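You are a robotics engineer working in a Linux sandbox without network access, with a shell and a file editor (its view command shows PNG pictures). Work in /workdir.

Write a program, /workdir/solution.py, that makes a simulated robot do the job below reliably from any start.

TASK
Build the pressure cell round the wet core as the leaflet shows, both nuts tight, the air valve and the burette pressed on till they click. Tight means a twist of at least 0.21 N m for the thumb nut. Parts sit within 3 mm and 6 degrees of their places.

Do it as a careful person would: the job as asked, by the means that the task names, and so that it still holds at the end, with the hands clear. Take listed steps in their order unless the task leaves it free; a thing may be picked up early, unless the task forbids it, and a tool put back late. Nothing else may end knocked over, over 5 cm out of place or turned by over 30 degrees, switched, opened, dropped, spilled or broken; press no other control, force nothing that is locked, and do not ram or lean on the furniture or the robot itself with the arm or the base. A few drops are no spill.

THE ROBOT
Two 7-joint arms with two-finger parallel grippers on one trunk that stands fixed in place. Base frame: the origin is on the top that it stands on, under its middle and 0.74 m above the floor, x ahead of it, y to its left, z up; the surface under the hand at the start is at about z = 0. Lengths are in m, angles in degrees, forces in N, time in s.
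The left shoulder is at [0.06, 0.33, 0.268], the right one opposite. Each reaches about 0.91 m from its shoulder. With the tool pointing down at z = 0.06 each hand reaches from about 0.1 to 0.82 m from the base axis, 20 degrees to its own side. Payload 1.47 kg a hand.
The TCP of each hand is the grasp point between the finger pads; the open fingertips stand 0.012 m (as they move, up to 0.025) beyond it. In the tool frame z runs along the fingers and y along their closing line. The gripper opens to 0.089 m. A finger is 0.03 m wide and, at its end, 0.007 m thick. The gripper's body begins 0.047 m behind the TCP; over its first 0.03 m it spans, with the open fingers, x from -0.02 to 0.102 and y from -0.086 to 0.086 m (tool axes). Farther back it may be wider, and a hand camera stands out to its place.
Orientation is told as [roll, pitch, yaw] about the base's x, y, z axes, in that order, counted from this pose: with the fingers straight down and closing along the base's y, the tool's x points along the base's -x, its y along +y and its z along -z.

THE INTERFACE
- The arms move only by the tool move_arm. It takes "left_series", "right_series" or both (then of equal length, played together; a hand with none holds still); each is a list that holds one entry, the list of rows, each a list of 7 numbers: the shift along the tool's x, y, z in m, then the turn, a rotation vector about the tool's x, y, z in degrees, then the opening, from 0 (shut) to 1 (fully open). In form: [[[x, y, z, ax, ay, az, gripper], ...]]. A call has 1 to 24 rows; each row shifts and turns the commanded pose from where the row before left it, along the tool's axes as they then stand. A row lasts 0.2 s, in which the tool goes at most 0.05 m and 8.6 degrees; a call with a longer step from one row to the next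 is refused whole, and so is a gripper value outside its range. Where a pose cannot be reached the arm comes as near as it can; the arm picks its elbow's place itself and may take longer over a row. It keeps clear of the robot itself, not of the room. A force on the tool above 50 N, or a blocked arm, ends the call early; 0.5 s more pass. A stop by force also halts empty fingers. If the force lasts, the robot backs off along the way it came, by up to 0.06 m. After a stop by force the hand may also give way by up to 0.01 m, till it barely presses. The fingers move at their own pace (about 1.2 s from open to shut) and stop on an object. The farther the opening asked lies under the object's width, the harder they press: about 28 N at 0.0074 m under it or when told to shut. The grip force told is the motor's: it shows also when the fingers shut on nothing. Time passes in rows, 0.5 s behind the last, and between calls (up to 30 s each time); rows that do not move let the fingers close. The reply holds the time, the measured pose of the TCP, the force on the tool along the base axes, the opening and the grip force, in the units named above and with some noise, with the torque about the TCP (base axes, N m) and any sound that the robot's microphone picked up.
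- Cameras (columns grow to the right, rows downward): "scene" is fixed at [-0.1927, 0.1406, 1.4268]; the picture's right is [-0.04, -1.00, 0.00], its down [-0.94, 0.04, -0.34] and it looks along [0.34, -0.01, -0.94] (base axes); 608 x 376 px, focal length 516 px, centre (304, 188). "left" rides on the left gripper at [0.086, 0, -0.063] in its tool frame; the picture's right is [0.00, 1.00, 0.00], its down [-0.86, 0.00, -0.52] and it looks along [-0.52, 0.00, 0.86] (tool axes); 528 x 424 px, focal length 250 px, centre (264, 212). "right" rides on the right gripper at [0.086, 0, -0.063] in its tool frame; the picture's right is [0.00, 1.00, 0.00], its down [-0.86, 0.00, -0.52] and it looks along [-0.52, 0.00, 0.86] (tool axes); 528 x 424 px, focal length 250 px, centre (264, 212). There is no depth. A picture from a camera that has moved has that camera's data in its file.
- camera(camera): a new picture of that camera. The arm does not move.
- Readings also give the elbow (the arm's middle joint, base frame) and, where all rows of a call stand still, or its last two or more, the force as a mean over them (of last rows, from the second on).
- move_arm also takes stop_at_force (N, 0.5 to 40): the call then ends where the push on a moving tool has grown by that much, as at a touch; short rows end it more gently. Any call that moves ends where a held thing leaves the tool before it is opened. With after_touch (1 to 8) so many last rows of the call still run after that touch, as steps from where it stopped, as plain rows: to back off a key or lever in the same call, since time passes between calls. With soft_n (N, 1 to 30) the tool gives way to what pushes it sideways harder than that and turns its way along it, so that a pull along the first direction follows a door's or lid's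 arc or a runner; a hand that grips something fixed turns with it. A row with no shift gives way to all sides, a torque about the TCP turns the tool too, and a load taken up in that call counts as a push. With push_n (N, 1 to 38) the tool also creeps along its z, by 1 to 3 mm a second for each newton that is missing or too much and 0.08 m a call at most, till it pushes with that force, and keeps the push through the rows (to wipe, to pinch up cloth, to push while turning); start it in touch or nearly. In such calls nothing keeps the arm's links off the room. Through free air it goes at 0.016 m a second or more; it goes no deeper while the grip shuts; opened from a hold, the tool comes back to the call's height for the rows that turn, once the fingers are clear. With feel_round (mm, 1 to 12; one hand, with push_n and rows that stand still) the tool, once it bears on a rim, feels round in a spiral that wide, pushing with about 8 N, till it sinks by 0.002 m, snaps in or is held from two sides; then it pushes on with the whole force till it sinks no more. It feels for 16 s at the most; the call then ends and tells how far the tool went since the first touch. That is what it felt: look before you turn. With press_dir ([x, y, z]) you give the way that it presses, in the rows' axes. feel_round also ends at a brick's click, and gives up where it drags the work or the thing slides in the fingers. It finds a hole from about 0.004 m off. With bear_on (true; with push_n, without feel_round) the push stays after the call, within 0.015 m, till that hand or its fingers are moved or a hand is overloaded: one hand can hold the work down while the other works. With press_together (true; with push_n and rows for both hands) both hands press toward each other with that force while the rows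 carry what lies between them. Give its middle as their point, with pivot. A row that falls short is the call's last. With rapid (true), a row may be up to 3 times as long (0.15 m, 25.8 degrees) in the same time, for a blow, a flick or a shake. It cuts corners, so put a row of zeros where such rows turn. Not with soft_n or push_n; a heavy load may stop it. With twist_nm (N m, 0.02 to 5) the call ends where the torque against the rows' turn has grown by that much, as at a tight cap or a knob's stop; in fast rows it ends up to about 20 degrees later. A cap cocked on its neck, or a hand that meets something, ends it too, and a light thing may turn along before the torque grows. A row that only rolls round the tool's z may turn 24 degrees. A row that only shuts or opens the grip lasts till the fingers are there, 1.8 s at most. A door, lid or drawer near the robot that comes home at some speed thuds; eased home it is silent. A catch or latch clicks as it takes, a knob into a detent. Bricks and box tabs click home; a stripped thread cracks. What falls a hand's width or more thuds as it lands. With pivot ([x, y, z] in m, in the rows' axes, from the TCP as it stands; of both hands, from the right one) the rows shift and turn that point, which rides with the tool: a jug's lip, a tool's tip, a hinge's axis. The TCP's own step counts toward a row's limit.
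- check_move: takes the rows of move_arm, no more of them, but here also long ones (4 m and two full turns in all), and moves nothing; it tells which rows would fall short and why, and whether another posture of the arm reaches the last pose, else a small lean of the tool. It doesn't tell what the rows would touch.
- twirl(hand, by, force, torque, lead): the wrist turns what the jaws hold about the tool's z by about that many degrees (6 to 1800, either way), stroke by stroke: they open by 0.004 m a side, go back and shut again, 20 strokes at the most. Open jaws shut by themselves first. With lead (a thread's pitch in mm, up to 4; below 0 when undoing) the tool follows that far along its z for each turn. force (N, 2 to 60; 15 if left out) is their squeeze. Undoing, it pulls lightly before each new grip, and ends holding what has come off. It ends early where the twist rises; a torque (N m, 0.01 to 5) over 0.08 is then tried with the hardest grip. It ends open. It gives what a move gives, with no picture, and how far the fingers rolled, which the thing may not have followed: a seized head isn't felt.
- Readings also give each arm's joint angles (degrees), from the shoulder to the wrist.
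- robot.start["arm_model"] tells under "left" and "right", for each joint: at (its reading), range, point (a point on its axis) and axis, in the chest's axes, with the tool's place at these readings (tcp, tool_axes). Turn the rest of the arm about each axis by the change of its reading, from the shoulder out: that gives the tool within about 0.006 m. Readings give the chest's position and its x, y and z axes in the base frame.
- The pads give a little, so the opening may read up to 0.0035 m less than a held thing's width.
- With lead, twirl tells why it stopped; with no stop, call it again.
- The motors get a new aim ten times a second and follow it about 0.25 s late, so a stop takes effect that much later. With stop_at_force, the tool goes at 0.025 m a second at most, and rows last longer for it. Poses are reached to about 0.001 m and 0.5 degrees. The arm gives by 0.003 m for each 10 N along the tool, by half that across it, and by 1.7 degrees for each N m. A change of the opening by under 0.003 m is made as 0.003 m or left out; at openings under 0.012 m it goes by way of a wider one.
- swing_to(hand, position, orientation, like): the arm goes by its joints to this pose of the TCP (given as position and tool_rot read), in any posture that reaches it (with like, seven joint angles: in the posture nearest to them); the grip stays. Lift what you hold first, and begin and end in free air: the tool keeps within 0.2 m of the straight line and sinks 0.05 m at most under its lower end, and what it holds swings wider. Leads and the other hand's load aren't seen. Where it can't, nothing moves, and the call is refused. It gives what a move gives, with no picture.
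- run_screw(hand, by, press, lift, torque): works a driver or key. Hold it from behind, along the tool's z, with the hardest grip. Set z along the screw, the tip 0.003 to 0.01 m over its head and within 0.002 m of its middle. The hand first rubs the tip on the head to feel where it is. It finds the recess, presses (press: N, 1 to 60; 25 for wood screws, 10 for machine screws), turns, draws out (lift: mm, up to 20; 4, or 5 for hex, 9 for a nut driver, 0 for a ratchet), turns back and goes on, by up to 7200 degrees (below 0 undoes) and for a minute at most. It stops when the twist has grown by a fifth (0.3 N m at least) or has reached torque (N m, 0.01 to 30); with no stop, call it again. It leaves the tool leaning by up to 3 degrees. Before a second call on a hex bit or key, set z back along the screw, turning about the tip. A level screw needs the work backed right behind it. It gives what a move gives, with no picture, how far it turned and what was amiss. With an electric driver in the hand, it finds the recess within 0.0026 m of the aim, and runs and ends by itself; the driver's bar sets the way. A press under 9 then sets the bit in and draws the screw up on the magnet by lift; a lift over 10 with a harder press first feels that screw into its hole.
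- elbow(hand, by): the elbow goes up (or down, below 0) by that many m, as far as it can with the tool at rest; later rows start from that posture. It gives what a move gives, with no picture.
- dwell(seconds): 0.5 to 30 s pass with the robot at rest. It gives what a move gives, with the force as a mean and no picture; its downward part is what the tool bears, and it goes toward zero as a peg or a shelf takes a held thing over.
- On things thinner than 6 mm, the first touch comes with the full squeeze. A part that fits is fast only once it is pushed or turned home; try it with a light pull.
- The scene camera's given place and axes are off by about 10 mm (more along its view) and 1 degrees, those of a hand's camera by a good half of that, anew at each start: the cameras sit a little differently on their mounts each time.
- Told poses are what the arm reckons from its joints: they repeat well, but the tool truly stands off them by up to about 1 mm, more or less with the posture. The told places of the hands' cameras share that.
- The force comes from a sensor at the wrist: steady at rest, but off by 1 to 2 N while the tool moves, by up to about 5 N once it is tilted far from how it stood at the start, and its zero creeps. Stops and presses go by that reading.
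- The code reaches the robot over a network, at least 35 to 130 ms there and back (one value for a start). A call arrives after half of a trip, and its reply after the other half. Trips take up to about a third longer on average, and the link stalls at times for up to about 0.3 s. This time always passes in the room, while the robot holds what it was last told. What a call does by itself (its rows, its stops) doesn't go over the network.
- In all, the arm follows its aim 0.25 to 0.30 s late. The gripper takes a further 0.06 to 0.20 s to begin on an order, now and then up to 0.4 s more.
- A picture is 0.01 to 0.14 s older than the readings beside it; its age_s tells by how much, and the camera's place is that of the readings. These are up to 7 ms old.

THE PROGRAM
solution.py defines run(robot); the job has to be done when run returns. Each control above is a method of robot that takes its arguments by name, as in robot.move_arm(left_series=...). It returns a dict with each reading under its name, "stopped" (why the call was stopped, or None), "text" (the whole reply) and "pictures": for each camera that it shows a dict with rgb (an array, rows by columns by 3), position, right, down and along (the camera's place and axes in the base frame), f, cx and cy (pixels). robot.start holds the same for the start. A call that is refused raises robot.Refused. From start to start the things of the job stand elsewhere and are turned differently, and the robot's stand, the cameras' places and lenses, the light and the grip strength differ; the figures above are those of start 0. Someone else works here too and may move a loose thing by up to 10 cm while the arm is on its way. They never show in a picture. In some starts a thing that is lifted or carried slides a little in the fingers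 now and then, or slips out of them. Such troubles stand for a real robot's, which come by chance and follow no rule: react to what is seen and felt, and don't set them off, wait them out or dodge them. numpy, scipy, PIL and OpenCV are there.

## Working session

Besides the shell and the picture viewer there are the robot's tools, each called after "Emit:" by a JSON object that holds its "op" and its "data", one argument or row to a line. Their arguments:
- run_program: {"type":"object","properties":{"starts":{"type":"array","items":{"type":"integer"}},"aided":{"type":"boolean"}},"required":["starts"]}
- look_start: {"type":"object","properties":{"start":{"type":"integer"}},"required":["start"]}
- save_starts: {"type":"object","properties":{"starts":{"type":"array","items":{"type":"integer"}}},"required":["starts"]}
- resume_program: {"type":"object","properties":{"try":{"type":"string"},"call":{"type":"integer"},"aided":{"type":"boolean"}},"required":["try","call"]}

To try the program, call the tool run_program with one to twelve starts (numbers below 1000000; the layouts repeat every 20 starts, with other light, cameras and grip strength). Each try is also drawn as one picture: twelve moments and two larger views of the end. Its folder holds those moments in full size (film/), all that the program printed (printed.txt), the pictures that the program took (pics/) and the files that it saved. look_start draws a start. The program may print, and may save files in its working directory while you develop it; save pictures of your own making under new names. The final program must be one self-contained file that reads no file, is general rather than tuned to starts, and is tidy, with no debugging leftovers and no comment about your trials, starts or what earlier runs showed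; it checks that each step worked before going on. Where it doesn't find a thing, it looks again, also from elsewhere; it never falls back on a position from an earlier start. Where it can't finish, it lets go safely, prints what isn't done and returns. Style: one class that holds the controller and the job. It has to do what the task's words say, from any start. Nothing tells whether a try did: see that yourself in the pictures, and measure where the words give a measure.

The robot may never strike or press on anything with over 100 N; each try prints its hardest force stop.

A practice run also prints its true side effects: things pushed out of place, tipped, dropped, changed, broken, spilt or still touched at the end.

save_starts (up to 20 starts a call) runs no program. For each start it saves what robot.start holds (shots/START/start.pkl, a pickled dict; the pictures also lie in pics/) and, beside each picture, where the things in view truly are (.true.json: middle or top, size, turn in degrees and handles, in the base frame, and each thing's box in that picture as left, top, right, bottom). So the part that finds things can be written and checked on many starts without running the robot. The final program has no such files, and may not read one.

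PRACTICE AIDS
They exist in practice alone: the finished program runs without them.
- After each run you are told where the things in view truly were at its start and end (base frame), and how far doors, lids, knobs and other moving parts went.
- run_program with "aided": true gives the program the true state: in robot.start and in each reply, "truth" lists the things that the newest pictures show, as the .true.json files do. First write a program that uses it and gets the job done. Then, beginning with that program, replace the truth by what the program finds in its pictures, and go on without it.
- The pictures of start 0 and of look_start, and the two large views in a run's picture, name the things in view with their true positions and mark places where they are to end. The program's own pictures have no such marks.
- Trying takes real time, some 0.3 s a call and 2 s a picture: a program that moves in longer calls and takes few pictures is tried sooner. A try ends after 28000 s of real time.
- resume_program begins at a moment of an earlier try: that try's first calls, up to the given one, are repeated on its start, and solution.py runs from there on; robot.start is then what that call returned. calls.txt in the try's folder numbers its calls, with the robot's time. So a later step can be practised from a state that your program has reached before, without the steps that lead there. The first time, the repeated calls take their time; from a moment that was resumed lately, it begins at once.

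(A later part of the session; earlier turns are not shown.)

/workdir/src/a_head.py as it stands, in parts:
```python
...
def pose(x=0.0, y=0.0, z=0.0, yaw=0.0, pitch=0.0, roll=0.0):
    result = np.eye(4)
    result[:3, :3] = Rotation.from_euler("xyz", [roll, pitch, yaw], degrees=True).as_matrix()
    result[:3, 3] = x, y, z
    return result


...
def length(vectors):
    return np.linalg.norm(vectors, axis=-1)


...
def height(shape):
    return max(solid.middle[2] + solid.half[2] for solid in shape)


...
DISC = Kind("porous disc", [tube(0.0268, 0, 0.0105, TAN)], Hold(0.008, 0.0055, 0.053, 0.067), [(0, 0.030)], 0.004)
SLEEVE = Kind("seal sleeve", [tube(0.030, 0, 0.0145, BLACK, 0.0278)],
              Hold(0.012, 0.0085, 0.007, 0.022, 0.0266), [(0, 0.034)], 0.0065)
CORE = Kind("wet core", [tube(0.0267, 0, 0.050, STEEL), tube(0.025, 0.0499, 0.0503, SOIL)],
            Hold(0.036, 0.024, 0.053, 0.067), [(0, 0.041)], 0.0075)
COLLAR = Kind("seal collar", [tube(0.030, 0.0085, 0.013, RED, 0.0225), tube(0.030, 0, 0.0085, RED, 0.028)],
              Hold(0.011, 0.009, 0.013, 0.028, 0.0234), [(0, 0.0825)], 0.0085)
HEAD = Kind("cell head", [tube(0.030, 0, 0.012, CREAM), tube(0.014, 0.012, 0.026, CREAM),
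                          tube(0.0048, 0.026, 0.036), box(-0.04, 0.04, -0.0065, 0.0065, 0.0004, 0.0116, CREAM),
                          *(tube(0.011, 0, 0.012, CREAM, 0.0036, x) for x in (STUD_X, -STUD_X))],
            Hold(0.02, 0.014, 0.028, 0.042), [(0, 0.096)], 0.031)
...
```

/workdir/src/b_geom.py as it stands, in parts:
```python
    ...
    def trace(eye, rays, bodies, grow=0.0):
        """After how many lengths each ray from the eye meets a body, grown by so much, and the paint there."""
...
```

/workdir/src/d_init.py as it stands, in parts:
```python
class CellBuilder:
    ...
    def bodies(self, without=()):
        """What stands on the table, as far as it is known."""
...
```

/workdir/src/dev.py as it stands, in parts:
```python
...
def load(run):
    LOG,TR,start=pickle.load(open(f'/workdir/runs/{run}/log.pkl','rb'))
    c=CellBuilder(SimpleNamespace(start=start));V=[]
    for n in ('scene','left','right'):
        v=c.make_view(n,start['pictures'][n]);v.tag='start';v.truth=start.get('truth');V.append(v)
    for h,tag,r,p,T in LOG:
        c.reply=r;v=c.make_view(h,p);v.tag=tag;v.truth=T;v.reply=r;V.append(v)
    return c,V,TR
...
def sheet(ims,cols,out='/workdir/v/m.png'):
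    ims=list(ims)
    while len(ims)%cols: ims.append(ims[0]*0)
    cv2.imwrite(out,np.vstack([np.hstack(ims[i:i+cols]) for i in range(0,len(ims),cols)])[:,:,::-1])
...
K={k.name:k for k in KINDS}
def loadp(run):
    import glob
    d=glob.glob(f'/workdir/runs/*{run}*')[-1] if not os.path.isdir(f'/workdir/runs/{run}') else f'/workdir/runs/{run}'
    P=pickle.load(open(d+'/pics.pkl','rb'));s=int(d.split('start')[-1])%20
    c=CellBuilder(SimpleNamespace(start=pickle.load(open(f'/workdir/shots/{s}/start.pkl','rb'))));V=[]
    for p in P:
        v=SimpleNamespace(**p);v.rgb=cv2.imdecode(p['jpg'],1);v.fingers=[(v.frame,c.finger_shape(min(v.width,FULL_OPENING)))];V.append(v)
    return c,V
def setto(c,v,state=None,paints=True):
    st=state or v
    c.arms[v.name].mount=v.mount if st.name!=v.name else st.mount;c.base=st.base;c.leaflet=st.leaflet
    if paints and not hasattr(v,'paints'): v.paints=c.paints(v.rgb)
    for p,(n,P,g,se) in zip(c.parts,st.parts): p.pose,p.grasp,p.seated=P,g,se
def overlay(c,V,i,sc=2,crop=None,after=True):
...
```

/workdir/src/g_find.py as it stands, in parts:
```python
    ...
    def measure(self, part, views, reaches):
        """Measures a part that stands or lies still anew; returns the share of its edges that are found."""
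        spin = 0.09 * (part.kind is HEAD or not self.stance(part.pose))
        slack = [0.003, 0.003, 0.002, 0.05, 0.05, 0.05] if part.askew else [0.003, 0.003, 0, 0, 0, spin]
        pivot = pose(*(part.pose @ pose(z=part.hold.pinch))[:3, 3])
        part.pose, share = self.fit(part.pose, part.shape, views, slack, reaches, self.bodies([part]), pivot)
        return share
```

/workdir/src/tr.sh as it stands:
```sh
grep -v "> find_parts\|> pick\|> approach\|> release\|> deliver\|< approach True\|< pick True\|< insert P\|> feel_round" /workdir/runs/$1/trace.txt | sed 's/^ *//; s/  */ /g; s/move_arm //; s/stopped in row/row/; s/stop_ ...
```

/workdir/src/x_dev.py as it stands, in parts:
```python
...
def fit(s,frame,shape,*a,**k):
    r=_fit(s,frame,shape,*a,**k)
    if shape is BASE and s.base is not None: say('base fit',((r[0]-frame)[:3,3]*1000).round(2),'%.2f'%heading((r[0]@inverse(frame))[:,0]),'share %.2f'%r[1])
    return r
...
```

```bash
cd /workdir/src; cat > t28.py <<'E'
from dev import *
import glob
for r in sys.argv[2:]:
    P=pickle.load(open(glob.glob(f'/workdir/runs/{r}')[0]+'/pics.pkl','rb'));out=[]
    for p,q in zip(P,P[1:]+P[-1:]):
        for (n,F,g,se),(n2,F2,g2,se2) in zip(p['parts'],q['parts']):
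            T=[t for t in p['truth'] or [] if t['name']==n]
            if n.split()[-1]==sys.argv[1] and T and (g is not None and p['ctx'].endswith('insert') or F is not None and F[2,3]>0.02 and p['ctx'].endswith('deliver') and not se and g is None):
                E=p['frame']@(g2 if g2 is not None else g) if g is not None else F;t=T[0];h=height(K[n].shape)
                e=np.array(t['centre'])-(E@pose(z=h/2))[:3,3];a=p['frame'][:3,1];b=np.cross(a,[0,0,1])
                out.append('%d%s e(%.1f,%.1f,%.1f) tilt %s/%.0f'%(p['n'],'' if g is not None else 'REL',e@b*1e3,e@a*1e3,e[2]*1e3,t['tilt'],np.degrees(np.arccos(min(E[2,2],1)))))
    print(r[-3:],' | '.join(out[-7:]))
E
python t28.py valve 024_start{104,105,108,109,112,114,116,117,83,84}; sh tr.sh 024_start117 230 | awk '/install \(air valve/{f=1} /install \(burette/{f=0} f' | tail -22;  sh tr.sh 024_start114 230 | awk '/install \(air valve/{f=1} /install \(burette/{f=0} f' | tail -26 | head -14
```

```text
104 93 e(0.0,0.2,-1.5) tilt 0/0 | 94 e(0.1,0.4,-0.4) tilt 0/0 | 95 e(-0.1,-0.1,-1.1) tilt 2/0 | 96REL e(0.9,-0.7,-0.5) tilt 3/0
105 90 e(0.1,0.1,-1.4) tilt 1/0 | 91 e(-0.6,0.0,-0.7) tilt 1/0 | 92 e(1.2,-0.3,-0.1) tilt 5/1 | 93 e(1.3,0.1,-0.8) tilt 4/0 | 94REL e(-0.7,-0.9,-0.4) tilt 1/0
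108 113 e(0.0,-0.4,-0.6) tilt 1/0 | 114 e(0.2,-0.2,-0.6) tilt 1/0 | 115 e(-0.3,-0.4,-0.5) tilt 2/0 | 121 e(-1.1,0.1,-1.2) tilt 2/3 | 122 e(-1.0,-0.0,-1.4) tilt 2/0 | 123 e(-0.5,0.1,-1.0) tilt 0/0 | 124REL e(1.9,-0.5,-0.1) tilt 1/0
109 101 e(0.7,-0.0,-0.4) tilt 0/0 | 102 e(0.8,-0.4,-0.2) tilt 0/0 | 103REL e(-0.8,0.4,0.9) tilt 3/0
112 107 e(0.0,1.3,-1.5) tilt 0/0 | 108 e(1.3,1.0,-0.2) tilt 0/0 | 109 e(0.6,0.5,-1.0) tilt 1/0 | 110 e(0.3,0.8,-0.8) tilt 1/0 | 116 e(2.5,0.4,-0.2) tilt 4/3 | 117 e(3.3,0.7,-0.6) tilt 1/0 | 118REL e(3.3,1.1,1.0) tilt 6/0
114 95 e(-2.0,0.8,1.6) tilt 1/1 | 96 e(-1.3,0.9,1.4) tilt 2/0 | 97 e(-1.2,0.8,1.8) tilt 2/0 | 98REL e(-1.3,1.8,0.4) tilt 1/0
116 115 e(-0.4,0.4,-0.6) tilt 0/0 | 116 e(-0.0,0.4,-0.4) tilt 3/0 | 117 e(0.1,0.5,-0.4) tilt 3/0 | 123 e(0.9,0.3,-1.2) tilt 0/0 | 124 e(1.3,-0.2,-1.0) tilt 0/0 | 125 e(1.2,-0.2,-0.5) tilt 6/0 | 126REL e(1.6,-0.7,-0.5) tilt 1/0
117 109 e(1.2,1.0,-1.3) tilt 1/0 | 110 e(0.5,0.7,-0.7) tilt 1/0 | 111 e(0.8,1.0,-0.8) tilt 2/0 | 117 e(0.7,0.7,-1.6) tilt 1/0 | 118 e(1.0,0.1,-1.5) tilt 1/0 | 119 e(1.1,0.5,-1.1) tilt 1/0 | 120REL e(2.9,0.3,0.7) tilt 7/0
t83 152 e(0.0,0.6,-1.3) tilt 0/0 | 153 e(-0.4,0.3,-1.1) tilt 0/0 | 154 e(-0.3,0.2,-1.1) tilt 0/0 | 155 e(0.2,-0.0,-1.9) tilt 3/0 | 161 e(-0.4,0.5,1.4) tilt 1/1 | 162 e(-0.6,-0.5,1.1) tilt 2/0 | 163REL e(-1.3,1.2,0.5) tilt 1/0
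t84 112 e(-0.5,-0.1,-1.0) tilt 1/0 | 113 e(-0.3,-0.4,0.1) tilt 1/0 | 114 e(-0.7,-0.8,-1.0) tilt 1/0 | 115 e(-0.2,-0.9,-0.0) tilt 1/0 | 121 e(-0.4,-0.2,-0.3) tilt 3/0 | 122 e(1.4,0.4,-0.6) tilt 3/0 | 123REL e(0.4,0.1,-0.4) tilt 1/0
proud 5.2 side [ 0.42 -0.82]
proud 5.2 side [ 0.42 -0.82]
load view119 shift [-0.28 0.01 -0. ] turn [-0. -0. 0.]
base fit [ 1.33 0.2 -0.2 ] 0.04 share 0.66
settle (right,P[0.2912 0.0998 0.1642]/50) = P[-0.0001 0.0007 0.0003]/0
#475 {'f': 4} [0.2911, 0.0993, 0.1601] [1.1, -50.2, 149.4] w 0.0217 F [-0.3, -0.7, -0.2] M [-0.01, 0.1, -0.01] {'stopped': 'row 4 (right hand): the force on t'}
proud 8.9 side [-0.13 -0.48]
proud 8.9 side [-0.13 -0.48]
#476 {'push_n': 10, 'feel_round': 3} [0.2887, 0.1017, 0.1552] [3.7, -51.2, 148.1] w 0.0217 F [1.7, -11.2, 8.7] M [-0.3, 0.12, 0.12] {'the right tool went since the first touch': '[-0.0027, 0.0023, -0.0042]'}
proud 4.4 side [-3.52 1.24]
> press_home (right) t=1070 #476 w=2426
#477 {'f': 12} [0.2884, 0.1022, 0.1553] [3.2, -51.5, 149.4] w 0.0217 F [-0.3, -1.1, 1.6] M [0.04, 0.17, -0.02] {'stopped': 'row 5 (right hand): the force on t'}
#478 {'f': 18} [0.2886, 0.1024, 0.1547] [3.3, -51.8, 149.6] w 0.0217 F [-0.4, -0.1, 1.2] M [0.06, 0.12, -0.05] {'stopped': 'row 7 (right hand): the force on t'}
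#479 {'f': 24} [0.2889, 0.1018, 0.1522] [3.1, -51.9, 149.7] w 0.0217 F [0.3, 1.4, -5.5] M [0.01, 0.02, -0.06] {'stopped': 'row 8 (right hand): the force on t'}
#480 {'f': 30} [0.289, 0.1018, 0.1518] [3.2, -51.9, 149.4] w 0.0217 F [0.0, -1.1, -1.3] M [0.02, 0.13, -0.04] {'stopped': 'row 9 (right hand): the force on t'}
#481 {'f': 36} [0.2891, 0.1017, 0.1513] [3.4, -51.9, 149.5] w 0.0217 F [-0.3, -0.6, -1.8] M [0.03, 0.07, -0.03] {'stopped': 'row 9 (right hand): the force on t', 'heard': 'snap'}
#482 {'f': 36} [0.2893, 0.1018, 0.1511] [3.3, -52.1, 149.5] w 0.0217 F [-3.1, -10.7, 23.0] M [-0.01, 0.6, 0.17] {}
< press_home True
match 0.79
measure (air valve,(view120)) P[0.2717 0.1105 0.1218]/0 0.5647
sits (right,air valve,P[0.2737 0.1099 0.1218]/0) = True
< deliver True
#379 {'f': 12} [0.2358, 0.0687, 0.1459] [3.5, 66.0, 3.4] w 0.0221 F [0.3, -1.0, -0.1] M [-0.01, -0.11, -0.12] {'stopped': 'row 7 (right hand): the force on t'}
#380 {'f': 18} [0.2359, 0.0688, 0.1458] [3.3, 66.4, 3.2] w 0.0221 F [0.1, -0.9, 1.3] M [-0.02, -0.1, -0.11] {'stopped': 'row 5 (right hand): the force on t'}
#381 {'f': 24} [0.2356, 0.0689, 0.1456] [3.1, 66.2, 3.1] w 0.0221 F [-0.2, -1.3, 1.6] M [-0.01, -0.07, -0.11] {'stopped': 'row 7 (right hand): the force on t'}
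#382 {'f': 30} [0.2357, 0.0691, 0.1454] [4.1, 66.4, 3.9] w 0.0221 F [-0.3, -2.0, 2.3] M [-0.01, -0.05, -0.08] {'stopped': 'row 8 (right hand): the force on t'}
#383 {'f': 36} [0.2358, 0.0692, 0.1449] [3.9, 66.8, 3.7] w 0.0221 F [-0.3, -1.8, 2.2] M [-0.05, 0.0, -0.11] {'stopped': 'row 9 (right hand): the force on t'}
< press_home False
proud -2.3 side [-0.98 0.61]
#384 {} [0.2366, 0.0694, 0.1635] [3.9, 65.7, 3.3] w 0.0221 F [0.2, -0.5, 0.1] M [0.02, -0.06, -0.11] {'heard': 'pop'}
load view97 shift [ 0.91 0.24 -1.14] turn [-0. -1.9 0. ]
base fit [ 2.05 -1.87 0.09] -0.16 share 0.91
settle (right,P[0.2366 0.0683 0.1585]/68) = P[ 0.0001 -0.0009 0.0004]/0
#390 {'f': 4} [0.2364, 0.0687, 0.1518] [3.9, 67.7, 3.5] w 0.0221 F [-0.1, -0.2, 1.7] M [0.03, -0.06, -0.11] {'stopped': 'row 6 (right hand): the force on t'}
proud 6.3 side [-0.14 0.47]
proud 6.3 side [-0.14 0.47]
```

```bash
cd /workdir/src; cat > t29.py <<'E'
import sys,glob,re
for d in sorted(glob.glob(f'/workdir/runs/{sys.argv[1]}*')):
    L=[re.sub(' +',' ',l.strip()) for l in open(d+'/trace.txt')];on=False;out=[];prev=''
    for l in L:
        if l.startswith('> install') or l.startswith('> tighten'): on=sys.argv[2] in l
        if not on: continue
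        o=None
        if l.startswith('settle'): o='|'
        elif l.startswith('proud'): o='%s[%s]'%(l.split()[1],','.join('%.1f'%float(x) for x in l.split('[')[1][:-1].split()))
        elif l.startswith('#') and "'feel_round'" in l: o='FEEL'+('*' if 'snap' in l else '')
        elif l.startswith('#') and 'snap' in l: o='SNAP'+l.split("': ")[1].split('}')[0]
        if o and o!=prev: out.append(o);prev=o
    print(d[-3:],' '.join(out)[:int(sys.argv[3])])
E
python t29.py 024 valve 230; python t29.py 024 burette 120; grep -h "feel_round'" ../runs/024_start1{04,08}/trace.txt | tail -3 | cut -c150-500;  grep -h "feel" ../runs/024_start108/calls.txt | tail -2 | cut -c1-600
```

```text
104 | 9.3[0.6,-0.4] FEEL 4.6[-1.7,-0.0] | 8.3[-1.6,0.3] FEEL 4.2[-1.5,0.4] SNAP18
105 | 7.5[0.5,-0.6] FEEL 4.7[1.3,-0.3] | 9.0[-0.2,0.2] FEEL 4.7[0.9,-0.5] | 6.4[0.2,-0.8] 4.0[0.5,-1.0] SNAP18
108 | 7.8[0.0,0.8] FEEL 5.3[0.1,0.3] | 8.1[-0.1,0.5] FEEL 4.9[0.1,0.7] | 8.0[-0.1,0.4] FEEL 5.0[0.1,0.4] | 10.8[-0.4,0.1] FEEL 5.2[2.1,0.2] | 8.6[1.3,0.4] FEEL 4.3[-0.7,-1.1] SNAP24
109 | 8.4[0.3,0.1] FEEL 4.1[-0.2,0.9] SNAP12
112 | 8.3[0.1,-0.8] FEEL 5.1[-0.0,-0.7] | 9.9[0.4,-0.6] FEEL 5.7[0.3,-1.4] | 12.1[-0.0,0.4] FEEL 7.4[2.3,0.5] | 7.7[-0.2,-0.3] FEEL 5.0[0.1,-0.3] | 7.4[0.1,-0.5] FEEL 4.7[0.1,-0.2] | 7.7[-0.2,-0.2] FEEL 4.9[-0.4,-0.5] | 9.2[0.1,-0.2] 
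114 | 6.4[-0.6,0.1] SNAP12 0.2[-0.5,0.3] -2.3[-1.0,0.6] | 6.3[-0.1,0.5] 3.5[-0.1,0.5] SNAP18
116 | 8.6[-0.2,-0.5] FEEL 5.3[-0.2,-0.7] | 8.4[-0.2,-0.6] FEEL 6.0[-2.8,-1.2] | 11.9[0.5,-0.2] FEEL 6.7[-2.8,-1.1] | 9.0[-0.6,-0.3] FEEL 5.5[0.1,-0.3] | 8.6[-0.1,-0.6] FEEL 5.8[-0.1,-0.5] | 9.6[-0.4,-0.1] FEEL 5.8[-0.3,-0.4] | 8.0[-0.
117 | 9.5[-0.7,0.2] FEEL 5.3[-0.4,0.1] | 9.7[1.0,-0.3] FEEL 5.7[1.2,-0.0] | 8.2[-0.6,0.2] FEEL 7.5[-0.6,0.4] | 7.7[0.1,-0.6] FEEL 5.2[0.4,-0.8] | 8.9[-0.1,-0.5] FEEL 4.4[-3.5,1.2] SNAP36
118 
t82 
t83 | 10.1[-0.2,0.2] FEEL 5.7[0.6,1.6] | 10.4[0.3,0.1] FEEL 5.7[1.1,0.7] | 9.7[0.9,0.6] FEEL 5.6[0.7,0.7] | 8.8[0.8,-0.3] FEEL 5.6[1.5,1.2] | 9.9[0.2,-0.3] FEEL 7.7[0.1,-0.1] | 9.7[-0.0,-0.1] FEEL 5.3[0.1,0.3] | 9.1[-0.1,1.4] FEEL 5.4
t84 | 9.1[-0.4,-1.1] FEEL 5.0[-0.8,-1.3] | 7.9[-0.3,-1.1] FEEL 5.3[-0.4,-1.5] | 7.8[0.1,-0.8] FEEL 6.1[-0.0,-0.9] | 8.1[0.2,-1.3] FEEL 5.2[0.3,-1.6] | 9.0[0.1,-0.8] FEEL 5.0[0.2,-1.0] | 8.2[0.3,-1.4] FEEL 6.1[0.3,-1.4] | 7.6[-0.3,0.5]
104 | 1.2[0.1,0.3] SNAP18
105 | 1.0[0.3,-0.7] SNAP18
108 | 1.4[-0.1,0.2] SNAP18
109 | 7.3[0.3,-0.2] FEEL 0.6[0.6,2.8] SNAP12
112 | 1.0[-0.2,0.1] SNAP18
114 | 1.3[0.4,0.3] SNAP18
116 | 6.9[-0.0,-0.2] 1.4[0.1,-0.7] SNAP18
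117 | 0.6[0.3,0.7] SNAP18
118 
t82 
t83 | 11.1[-0.1,-0.0] FEEL 10.3[-0.3,-2.0] | 10.3[-0.1,-0.6] FEEL 9.1[0.9,1.1] | 9.8[0.1,-1.5] FEEL 8.7[1.1,-0.3] | 7.3[0.2,
t84 | 1.1[-0.1,0.2] SNAP18
'the right tool went since the first touch': '[-0.0001, -0.0002, -0.0026]'}
{'stopped': 'stopped in row 2 (right hand): it sank and bears again, or is held from two sides; the commanded pose is now the measured one', 'the right tool went since the first touch': '[-0.0013, -0.0012, -0.0042]'}
'stopped': 'stopped in row 2 (right hand): it sank and bears again, or is held from two sides; the commanded pose is now the measured one', 'the right tool went since the first touch': '[-0.0024, -0.002, -0.0033]'}
```

```bash
cd /workdir/src; cat > t30.py <<'E'
from dev import *
import glob
TB=np.array([(0.4137,0.1803),(0.3430,0.1096),(0.215,0.07),(0.215,0.12),(0.2723,0.1096),(0.3430,0.1803)]);ALL={}
for d in sorted(glob.glob(f'/workdir/runs/{sys.argv[1]}*')):
    P=pickle.load(open(d+'/pics.pkl','rb'));B=P[-1]['base'];b0=TB[length(TB-B[:2,3]).argmin()];out=['base%s'%((B[:2,3]-b0)*1e3).round(1)];done=set()
    for i,p in enumerate(P[:-1]):
        for j,(n,F,g,se) in enumerate(p['parts']):
            if g is None and P[i-1]['parts'][j][2] is not None and P[i+1]['parts'][j][3] and K[n] in (DISC,SLEEVE,CORE,COLLAR,HEAD):
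                tr=lambda q:[np.array(t['centre']) for t in q['truth'] if t['name']==n]
                q=P[i-1];E=q['frame']@q['parts'][j][2]@pose(z=height(K[n].shape)/2);a=q['frame'][:2,1];b=np.array([-a[1],a[0]]);b*=np.sign(b@q['frame'][:2,0]);R=np.array([b,a])*1e3
                e=R@(tr(q)[0]-E[:3,3])[:2] if tr(q) else np.zeros(2);f=tr(p)[0][:2]-b0;end=[tr(x)[0] for x in P if tr(x)][-1][:2]-b0
                out.append('%s e%s seat%s got%s>%.1f'%(n.split()[-1][:3],e.round(1),(R@(F[:2,3]-b0)).round(1),(R@f).round(1),length(end)*1e3))
                ALL.setdefault(n,[]).append([*e,*(R@(F[:2,3]-b0)),*(R@f),(tr(q)[0][2]-E[2,3])*1e3 if tr(q) else 0])
    if len(sys.argv)>2 and d[-3:] in sys.argv[2]: print(d[-3:],' '.join(' '.join(out).split()))
    else: print(d[-3:],out[0],[o.split('>')[1] for o in out[1:]])
for n,a in ALL.items(): print(n,'e,seat,got,ez mean',np.mean(a,0).round(1),'sd',np.std(a,0).round(1))
E
python t30.py 024 104,108,112
```

```text
104 base[ 0.2 -0.1] dis e[1.1 0.5] seat[-0.2 -0.1] got[0.7 0.3]>0.8 sle e[ 0.6 -1. ] seat[-0.5 0.4] got[0.1 0.4]>2.1 cor e[ 1.2 -0.2] seat[-0. 0.3] got[-1.5 -1.1]>2.1 col e[ 1.4 -0.5] seat[-0.4 0.7] got[-2.2 1.8]>3.0 hea e[ 0.4 -0.1] seat[-0.7 0.2] got[-0.1 0.4]>1.0
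105 base[0.2 0.3] ['0.6', '0.6', '0.6', '1.2', '0.6']
108 base[ 0.2 -0.3] dis e[2. 0.2] seat[-0.5 0.1] got[-0.2 0.6]>0.6 sle e[ 1.2 -1.1] seat[-0.6 0.4] got[-1.2 0. ]>1.2 cor e[ 0.7 -0.5] seat[-0.3 0.4] got[0.8 0.8]>1.2 col e[ 1.1 -1.3] seat[-0.4 0.5] got[1.1 0.1]>2.0 hea e[0.4 0.3] seat[-0.2 0. ] got[-0. 0.6]>0.6
109 base[0.6 0.7] ['0.8', '0.8', '1.7', '1.0', '1.0']
112 base[0.5 0.8] dis e[-0.5 0.1] seat[0.7 0.1] got[-0.3 -0.7]>0.4 sle e[ 1.3 -0.6] seat[-0.1 -0.7] got[-1.7 -0.2]>1.3 cor e[1.1 1.3] seat[ 0.5 -0.8] got[-1.3 2. ]>1.8 col e[0.8 0.6] seat[ 0. -0.7] got[-0.1 1.3]>1.8 hea e[1.7 1.4] seat[-0.1 -0.8] got[0.4 0.1]>0.4
114 base[0.3 0.1] ['1.0', '0.0', '0.0', '0.0', '0.0']
116 base[0.2 0.3] ['0.0', '1.0', '1.0', '2.0', '0.0']
117 base[0.1 0.2] ['0.5', '0.9', '1.7', '1.7', '0.7']
118 base[ 0.2 -0. ] ['0.7', '1.2', '1.2', '2.0', '1.2']
t82 base[0.2 0.1] ['0.4', '0.8', '0.8', '0.8', '1.3']
t83 base[-0.2  0.8] ['0.4', '1.5', '1.5', '1.5', '0.4']
t84 base[ 0.6 -0.6] ['0.4', '0.8', '0.8', '0.8', '0.4']
porous disc e,seat,got,ez mean [ 1.   0.   0.1 -0.1  0.2 -0.1 -0. ] sd [0.7 0.4 0.3 0.3 0.3 0.6 0.9]
seal sleeve e,seat,got,ez mean [ 1.1 -1.  -0.1  0.1 -0.4 -0.1  0.2] sd [0.5 0.9 0.4 0.6 1.1 0.7 0.5]
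wet core e,seat,got,ez mean [ 1.1  0.1  0.1 -0.1  0.3  0.7 -0.4] sd [0.4 0.9 0.4 0.7 1.  1.  0.5]
seal collar e,seat,got,ez mean [ 1.  -0.7 -0.2  0.2  0.3 -0.1  0.2] sd [0.4 0.6 0.5 0.4 1.  1.  0.4]
cell head e,seat,got,ez mean [0.7 0.  0.2 0.  0.3 0.3 0.1] sd [0.6 0.6 0.5 0.5 0.5 0.6 0.3]
```

```bash
cd /workdir/src; cat > t31.py <<'E'
from dev import *
import glob
A={}
for d in sorted(glob.glob(f'/workdir/runs/{sys.argv[1]}*')):
    c,V=loadp(d.split('/')[-1])
    for i,v in enumerate(V[:-1]):
        if not v.ctx.endswith('pick') or v.frame[2,2]>-0.99: continue
        j=[k for k,(n,F,g,se) in enumerate(V[i+1].parts) if g is not None]
        if not j: continue
        row=[]
        for w in V[i-3:i+1]:
            setto(c,w,V[i+1] if w is v else v,False);p=c.parts[j[0]];p.grasp=None;p.hold=p.kind.hold;p.askew=False
            T=[t for t in w.truth if t['name']==p.kind.name and length(t['centre'][:2]-p.pose[:2,3])<0.01]
            if not T or p.pose[2,2]<0.999: break
            P0=p.pose;c.measure(p,[w],(7,5,3,2,2));R=w.frame[:2,:2].T*1e3;row+=list(R@(T[0]['centre'][:2]-p.pose[:2,3]))
            if w is v:
                F,_=c.fit(p.pose,p.shape,V[i-3:i],[.003,.003,.003,0,0,0],(5,3,2,2),c.bodies([p]));row+=[F[2,3]*1e3,(R@([t for t in V[i-1].truth if t['name']==p.kind.name and length(t['centre'][:2]-p.pose[:2,3])<0.01][0]['centre'][:2]-F[:2,3]))[0]]
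        else: A.setdefault(p.kind.name,[]).append(row)
for n,a in A.items(): print(n.split()[-1],len(a),np.mean(a,0).round(1),'sd',np.std(a,0).round(1))
E
python t31.py 024
```

```text
disc 12 [-0.1  0.1  0.3  0.1  1.1  0.1  1.   0.1  1.5 -0.4] sd [0.6 0.4 0.7 0.5 0.8 0.5 0.9 0.6 0.5 0.8]
sleeve 12 [ 0.6 -0.2  0.6 -0.3  0.9 -0.5  1.3 -1.   1.3  0.1] sd [0.9 0.6 0.8 0.6 0.7 0.6 0.6 0.7 0.5 0.7]
core 11 [ 0.  -0.1  0.3  0.   1.1  0.1  1.1 -0.   1.1 -0.3] sd [0.8 0.6 0.6 0.7 0.5 1.  0.4 1.  0.5 0.5]
collar 13 [ 0.   0.1  0.2 -0.1  0.9 -0.4  0.5 -0.4  0.8  0. ] sd [0.8 0.6 0.5 0.7 0.5 0.8 1.3 0.9 0.3 0.5]
head 10 [0.2 0.2 0.5 0.3 0.9 0.3 0.8 0.3 0.9 0.1] sd [0.5 0.3 0.5 0.4 0.5 0.5 0.5 0.5 0.3 0.5]
spacer 9 [-0.2  0.1  0.1 -0.   1.3  0.1  1.3  0.   1.9 -0.9] sd [0.5 0.2 0.3 0.3 0.6 0.3 0.3 0.3 0.4 0.4]
nut 16 [-0.   0.4  0.4  0.4  1.3  0.4  1.6  0.4  1.4 -0.3] sd [0.6 0.5 0.5 0.4 0.4 0.5 0.4 0.6 0.4 0.6]
burette 10 [1.4 0.2 1.3 0.3 0.8 0.2 0.8 0.1 0.  0.6] sd [1.5 0.6 1.7 0.6 1.3 0.6 1.5 0.7 0.9 1.1]
```

```bash
cd /workdir/src; sh tr.sh 024_start104 200 | awk '/install \(wet core/{f=1} /install \(cell head/{f=0} f' | grep -v "^measure\|^plan\|'f': 8" | uniq; grep -n "" ../runs/024_start104/calls.txt | sed -n '112,122p' | cut -c1-150
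```

```text
> install (wet core,P[0. 0. 0.041]/0) t=148 #91 w=283
> insert (left,wet core,P[0.4139 0.1802 0.041 ]/0) t=166 #105 w=311
load view38 shift [-0.01 -0.26 -0. ] turn [-0. 0. 0.]
load view39 shift [ 0.11 -0.01 -0. ] turn [-0. 0. 0.]
base fit [-0.15 -0.28 0.68] -0.04 share 0.85
settle (left,P[0.4144 0.1799 0.0987]/0) = P[-0.0004 0.0001 -0.0002]/0
#112 {'f': 4} [0.4144, 0.1795, 0.0938] [0.0, 0.3, -165.0] w 0.0529 F [0.2, 0.0, -2.8] M [0.01, 0.05, 0.0] {'stopped': 'row 5 (left hand): the force on th'}
proud 5.6 side [ 0.03 -0.3 ]
#113 {'push_n': 10, 'feel_round': 3} [0.409, 0.1807, 0.0884] [0.9, 1.5, -164.5] w 0.0529 F [1.5, 0.1, -2.2] M [0.04, -0.05, -0.01] {'stopped': 'row 2 (left hand): it sank and bears again, or is held f
proud 0.2 side [-4.24 0.45]
match 0.77
sits (left,wet core,P[0.4138 0.18 0.0417]/0) = True
< deliver True
> install (seal collar,P[0. 0. 0.0825]/0) t=185 #116 w=346
> insert (left,seal collar,P[0.4139 0.1802 0.0825]/0) t=202 #130 w=375
load view45 shift [-0.03 -0.05 0. ] turn [-0. 0. 0.]
load view46 shift [-0.16 0.1 0. ] turn [-0. 0. 0.]
base fit [-0.39 -0.72 -0.01] -0.05 share 0.87
settle (left,P[0.4082 0.2024 0.1283]/0) = P[ 0.0002 -0. -0.0003]/0
#137 {'f': 4} [0.4076, 0.2025, 0.1251] [-0.1, -0.1, -165.2] w 0.012 F [0.2, 0.1, 0.8] M [0.02, 0.04, -0.01] {'stopped': 'row 4 (left hand): the force on th'}
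proud 8.3 side [-0.59 0.12]
#138 {'push_n': 10, 'feel_round': 3} [0.4049, 0.2006, 0.117] [-0.4, 0.1, -164.9] w 0.0124 F [1.0, -0.6, 0.9] M [0.03, 0.06, 0.01] {'stopped': 'row 2 (left hand): it sank and bears again, or is held fr
proud 0.1 side [-3.1 -1.55]
match 0.86
sits (left,seal collar,P[0.4135 0.1796 0.0825]/0) = True
< deliver True
112:112 174.4 s move_arm
113:113 182.2 s move_arm
114:114 183.4 s move_arm
115:115 184.9 s move_arm
116:116 185.0 s camera
117:117 187.9 s swing_to
118:118 190.2 s move_arm
119:119 190.3 s camera
120:120 190.5 s check_move
121:121 192.3 s move_arm
122:122 192.4 s camera
```

```bash
cd /workdir/src; for r in 109:collar 118:head 84:sleeve; do s=${r%:*}; grep -B5 -m1 "lose (.*${r#*:}.* 0\. *\]" ../runs/024_start$s/trace.txt | sed 's/  */ /g' | cut -c1-170; done; grep -h -A0 REFUSED ../runs/024_start1{05,17}/trace.txt | sed 's/  */ /g' | cut -c18-420 | sed -n '1,2p;4,5p'; sh tr.sh 024_start82 150 | tail -14;  python - <<'E'
from dev import *
I=[]
for r,k in (('024_start109','seal collar'),('024_start118','cell head'),('024_start84','seal sleeve')):
    c,V=loadp(r)
    for i,v in enumerate(V[:-1]):
        j=[p[0] for p in v.parts].index(k)
        if v.parts[j][1] is not None and V[i+1].parts[j][1] is None and v.ctx.endswith('approach'):
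            print(r,i,v.parts[j][1][:3,3],[[t['centre'] for t in w.truth if t['name']==k] for w in V[i-1:i+2]]);I.append(overlay(c,V,i,1,None,False))
sheet(I,3)
E
```

```text
 measure (seal collar,(view38,view39)) P[0.277 0.392 0. ]/0 0.8929
 #120 move_arm {'stop_at_force': 8} [0.2879, 0.4127, 0.0339] [0.0, -0.2, 149.9] w 0.0276 F [-0.3, 0.2, 0.2] M [-0.02, -0.06, -0.01] {}
 measure (seal collar,(view39,view40)) P[0.277 0.3919 0. ]/0 0.3997
 #122 move_arm {'stop_at_force': 8} [0.288, 0.4127, 0.0341] [-0.1, -0.2, 149.9] w 0.0276 F [-0.2, 0.2, 0.2] M [-0.03, -0.05, -0.01] {}
 < approach True
 lose (seal collar,P[0.277 0.3919 0. ]/0) = None
 measure (cell head,(view54,view55)) P[0.2196 0.2694 0. ]/0 0.7335
 #169 move_arm {'stop_at_force': 8} [0.2136, 0.2693, 0.0414] [0.0, -14.9, -179.9] w 0.0419 F [0.2, 0.3, -0.4] M [-0.03, 0.03, 0.04] {}
 measure (cell head,(view55,view56)) P[0.2194 0.2694 0. ]/0 0.3965
 #171 move_arm {'stop_at_force': 8} [0.2139, 0.2693, 0.0417] [0.0, -14.9, -179.9] w 0.0419 F [0.2, 0.1, -0.5] M [-0.02, 0.04, 0.02] {}
 < approach True
 lose (cell head,P[0.2194 0.2694 0. ]/0) = None
 measure (seal sleeve,(view24,view25)) P[0.695 0.4766 0. ]/0 0.8491
 #71 move_arm {'stop_at_force': 8} [0.6699, 0.4693, 0.0326] [-0.1, 0.0, -74.8] w 0.0216 F [0.0, 0.0, 0.4] M [0.0, 0.0, -0.01] {}
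 measure (seal sleeve,(view25,view26)) P[0.6949 0.4766 0. ]/0 0.4936
 #73 move_arm {'stop_at_force': 8} [0.6701, 0.4694, 0.033] [0.0, 0.0, -74.8] w 0.0216 F [0.0, 0.3, 0.5] M [-0.04, 0.01, 0.0] {}
 < approach True
 lose (seal sleeve,P[0.6949 0.4766 0. ]/0) = None
 {'hand': 'right', 'position': [0.13, -0.28, 0.33], 'orientation': [-6.43, -38.36, -53.62], 'like': [94.05, -55.89, -0.29, 144.23, -17.51, 127.06, -36.31]} it found no way there; nothing moved


 {'hand': 'left', 'position': [0.28, 0.09, 0.23], 'orientation': [0.4, -65.0, 119.87], 'like': [52.69, 26.78, 0.0, 93.82, -7.66, 124.0, -7.46]} it found no way there; nothing moved
measure (air valve,(view101,view102)) P[0.5834 0.1816 0.011 ]/90 0.8963
#379 {'f': 8} [0.5768, 0.2107, 0.0316] [0.1, 40.0, 103.8] w 0.0363 F [-0.8, 0.3, -0.1] M [-0.03, -0.06, 0.06] {}
measure (air valve,(view103)) P[0.5835 0.1814 0.011 ]/90 0.871
#382 {} [0.5761, 0.2115, 0.1982] [0.1, 40.0, 103.8] w 0.0 F [-1.2, 0.2, 0.0] M [-0.01, -0.11, 0.08] {'stopped': 'row 5 (left hand): the held thing ', 
lose (air valve,P[0.5761 0.2115 0.1982]/40) = None
search ['air valve'] 0 (0,None) 
search ['air valve'] 0 (0,None) askew
search ['air valve'] 1 (0,None) 
search ['air valve'] 1 (0.1871,P[ 0.4554 -0.0764 0.0133]/85) askew
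search ['air valve'] 2 (0,None) 
search ['air valve'] 2 (0.1795,P[ 0.4532 -0.0792 0.0137]/85) askew
search ['air valve'] 3 (0,None) 
search ['air valve'] 3 (0.3106,P[ 0.372 -0.1369 0.0469]/89) askew
> stand_back () t=912 #390 w=1892
024_start109 40 [0.277 0.392 0.   ] [[[0.278, 0.392, 0.007]], [[0.24, 0.311, 0.007]], [[0.24, 0.311, 0.007]]]
024_start118 56 [0.2196 0.2694 0.    ] [[[0.22, 0.27, 0.018]], [[0.211, 0.321, 0.018]], [[0.211, 0.321, 0.018]]]
024_start84 26 [0.695  0.4766 0.    ] [[[0.693, 0.478, 0.008]], [[0.731, 0.523, 0.008]], [[0.731, 0.523, 0.008]]]
```

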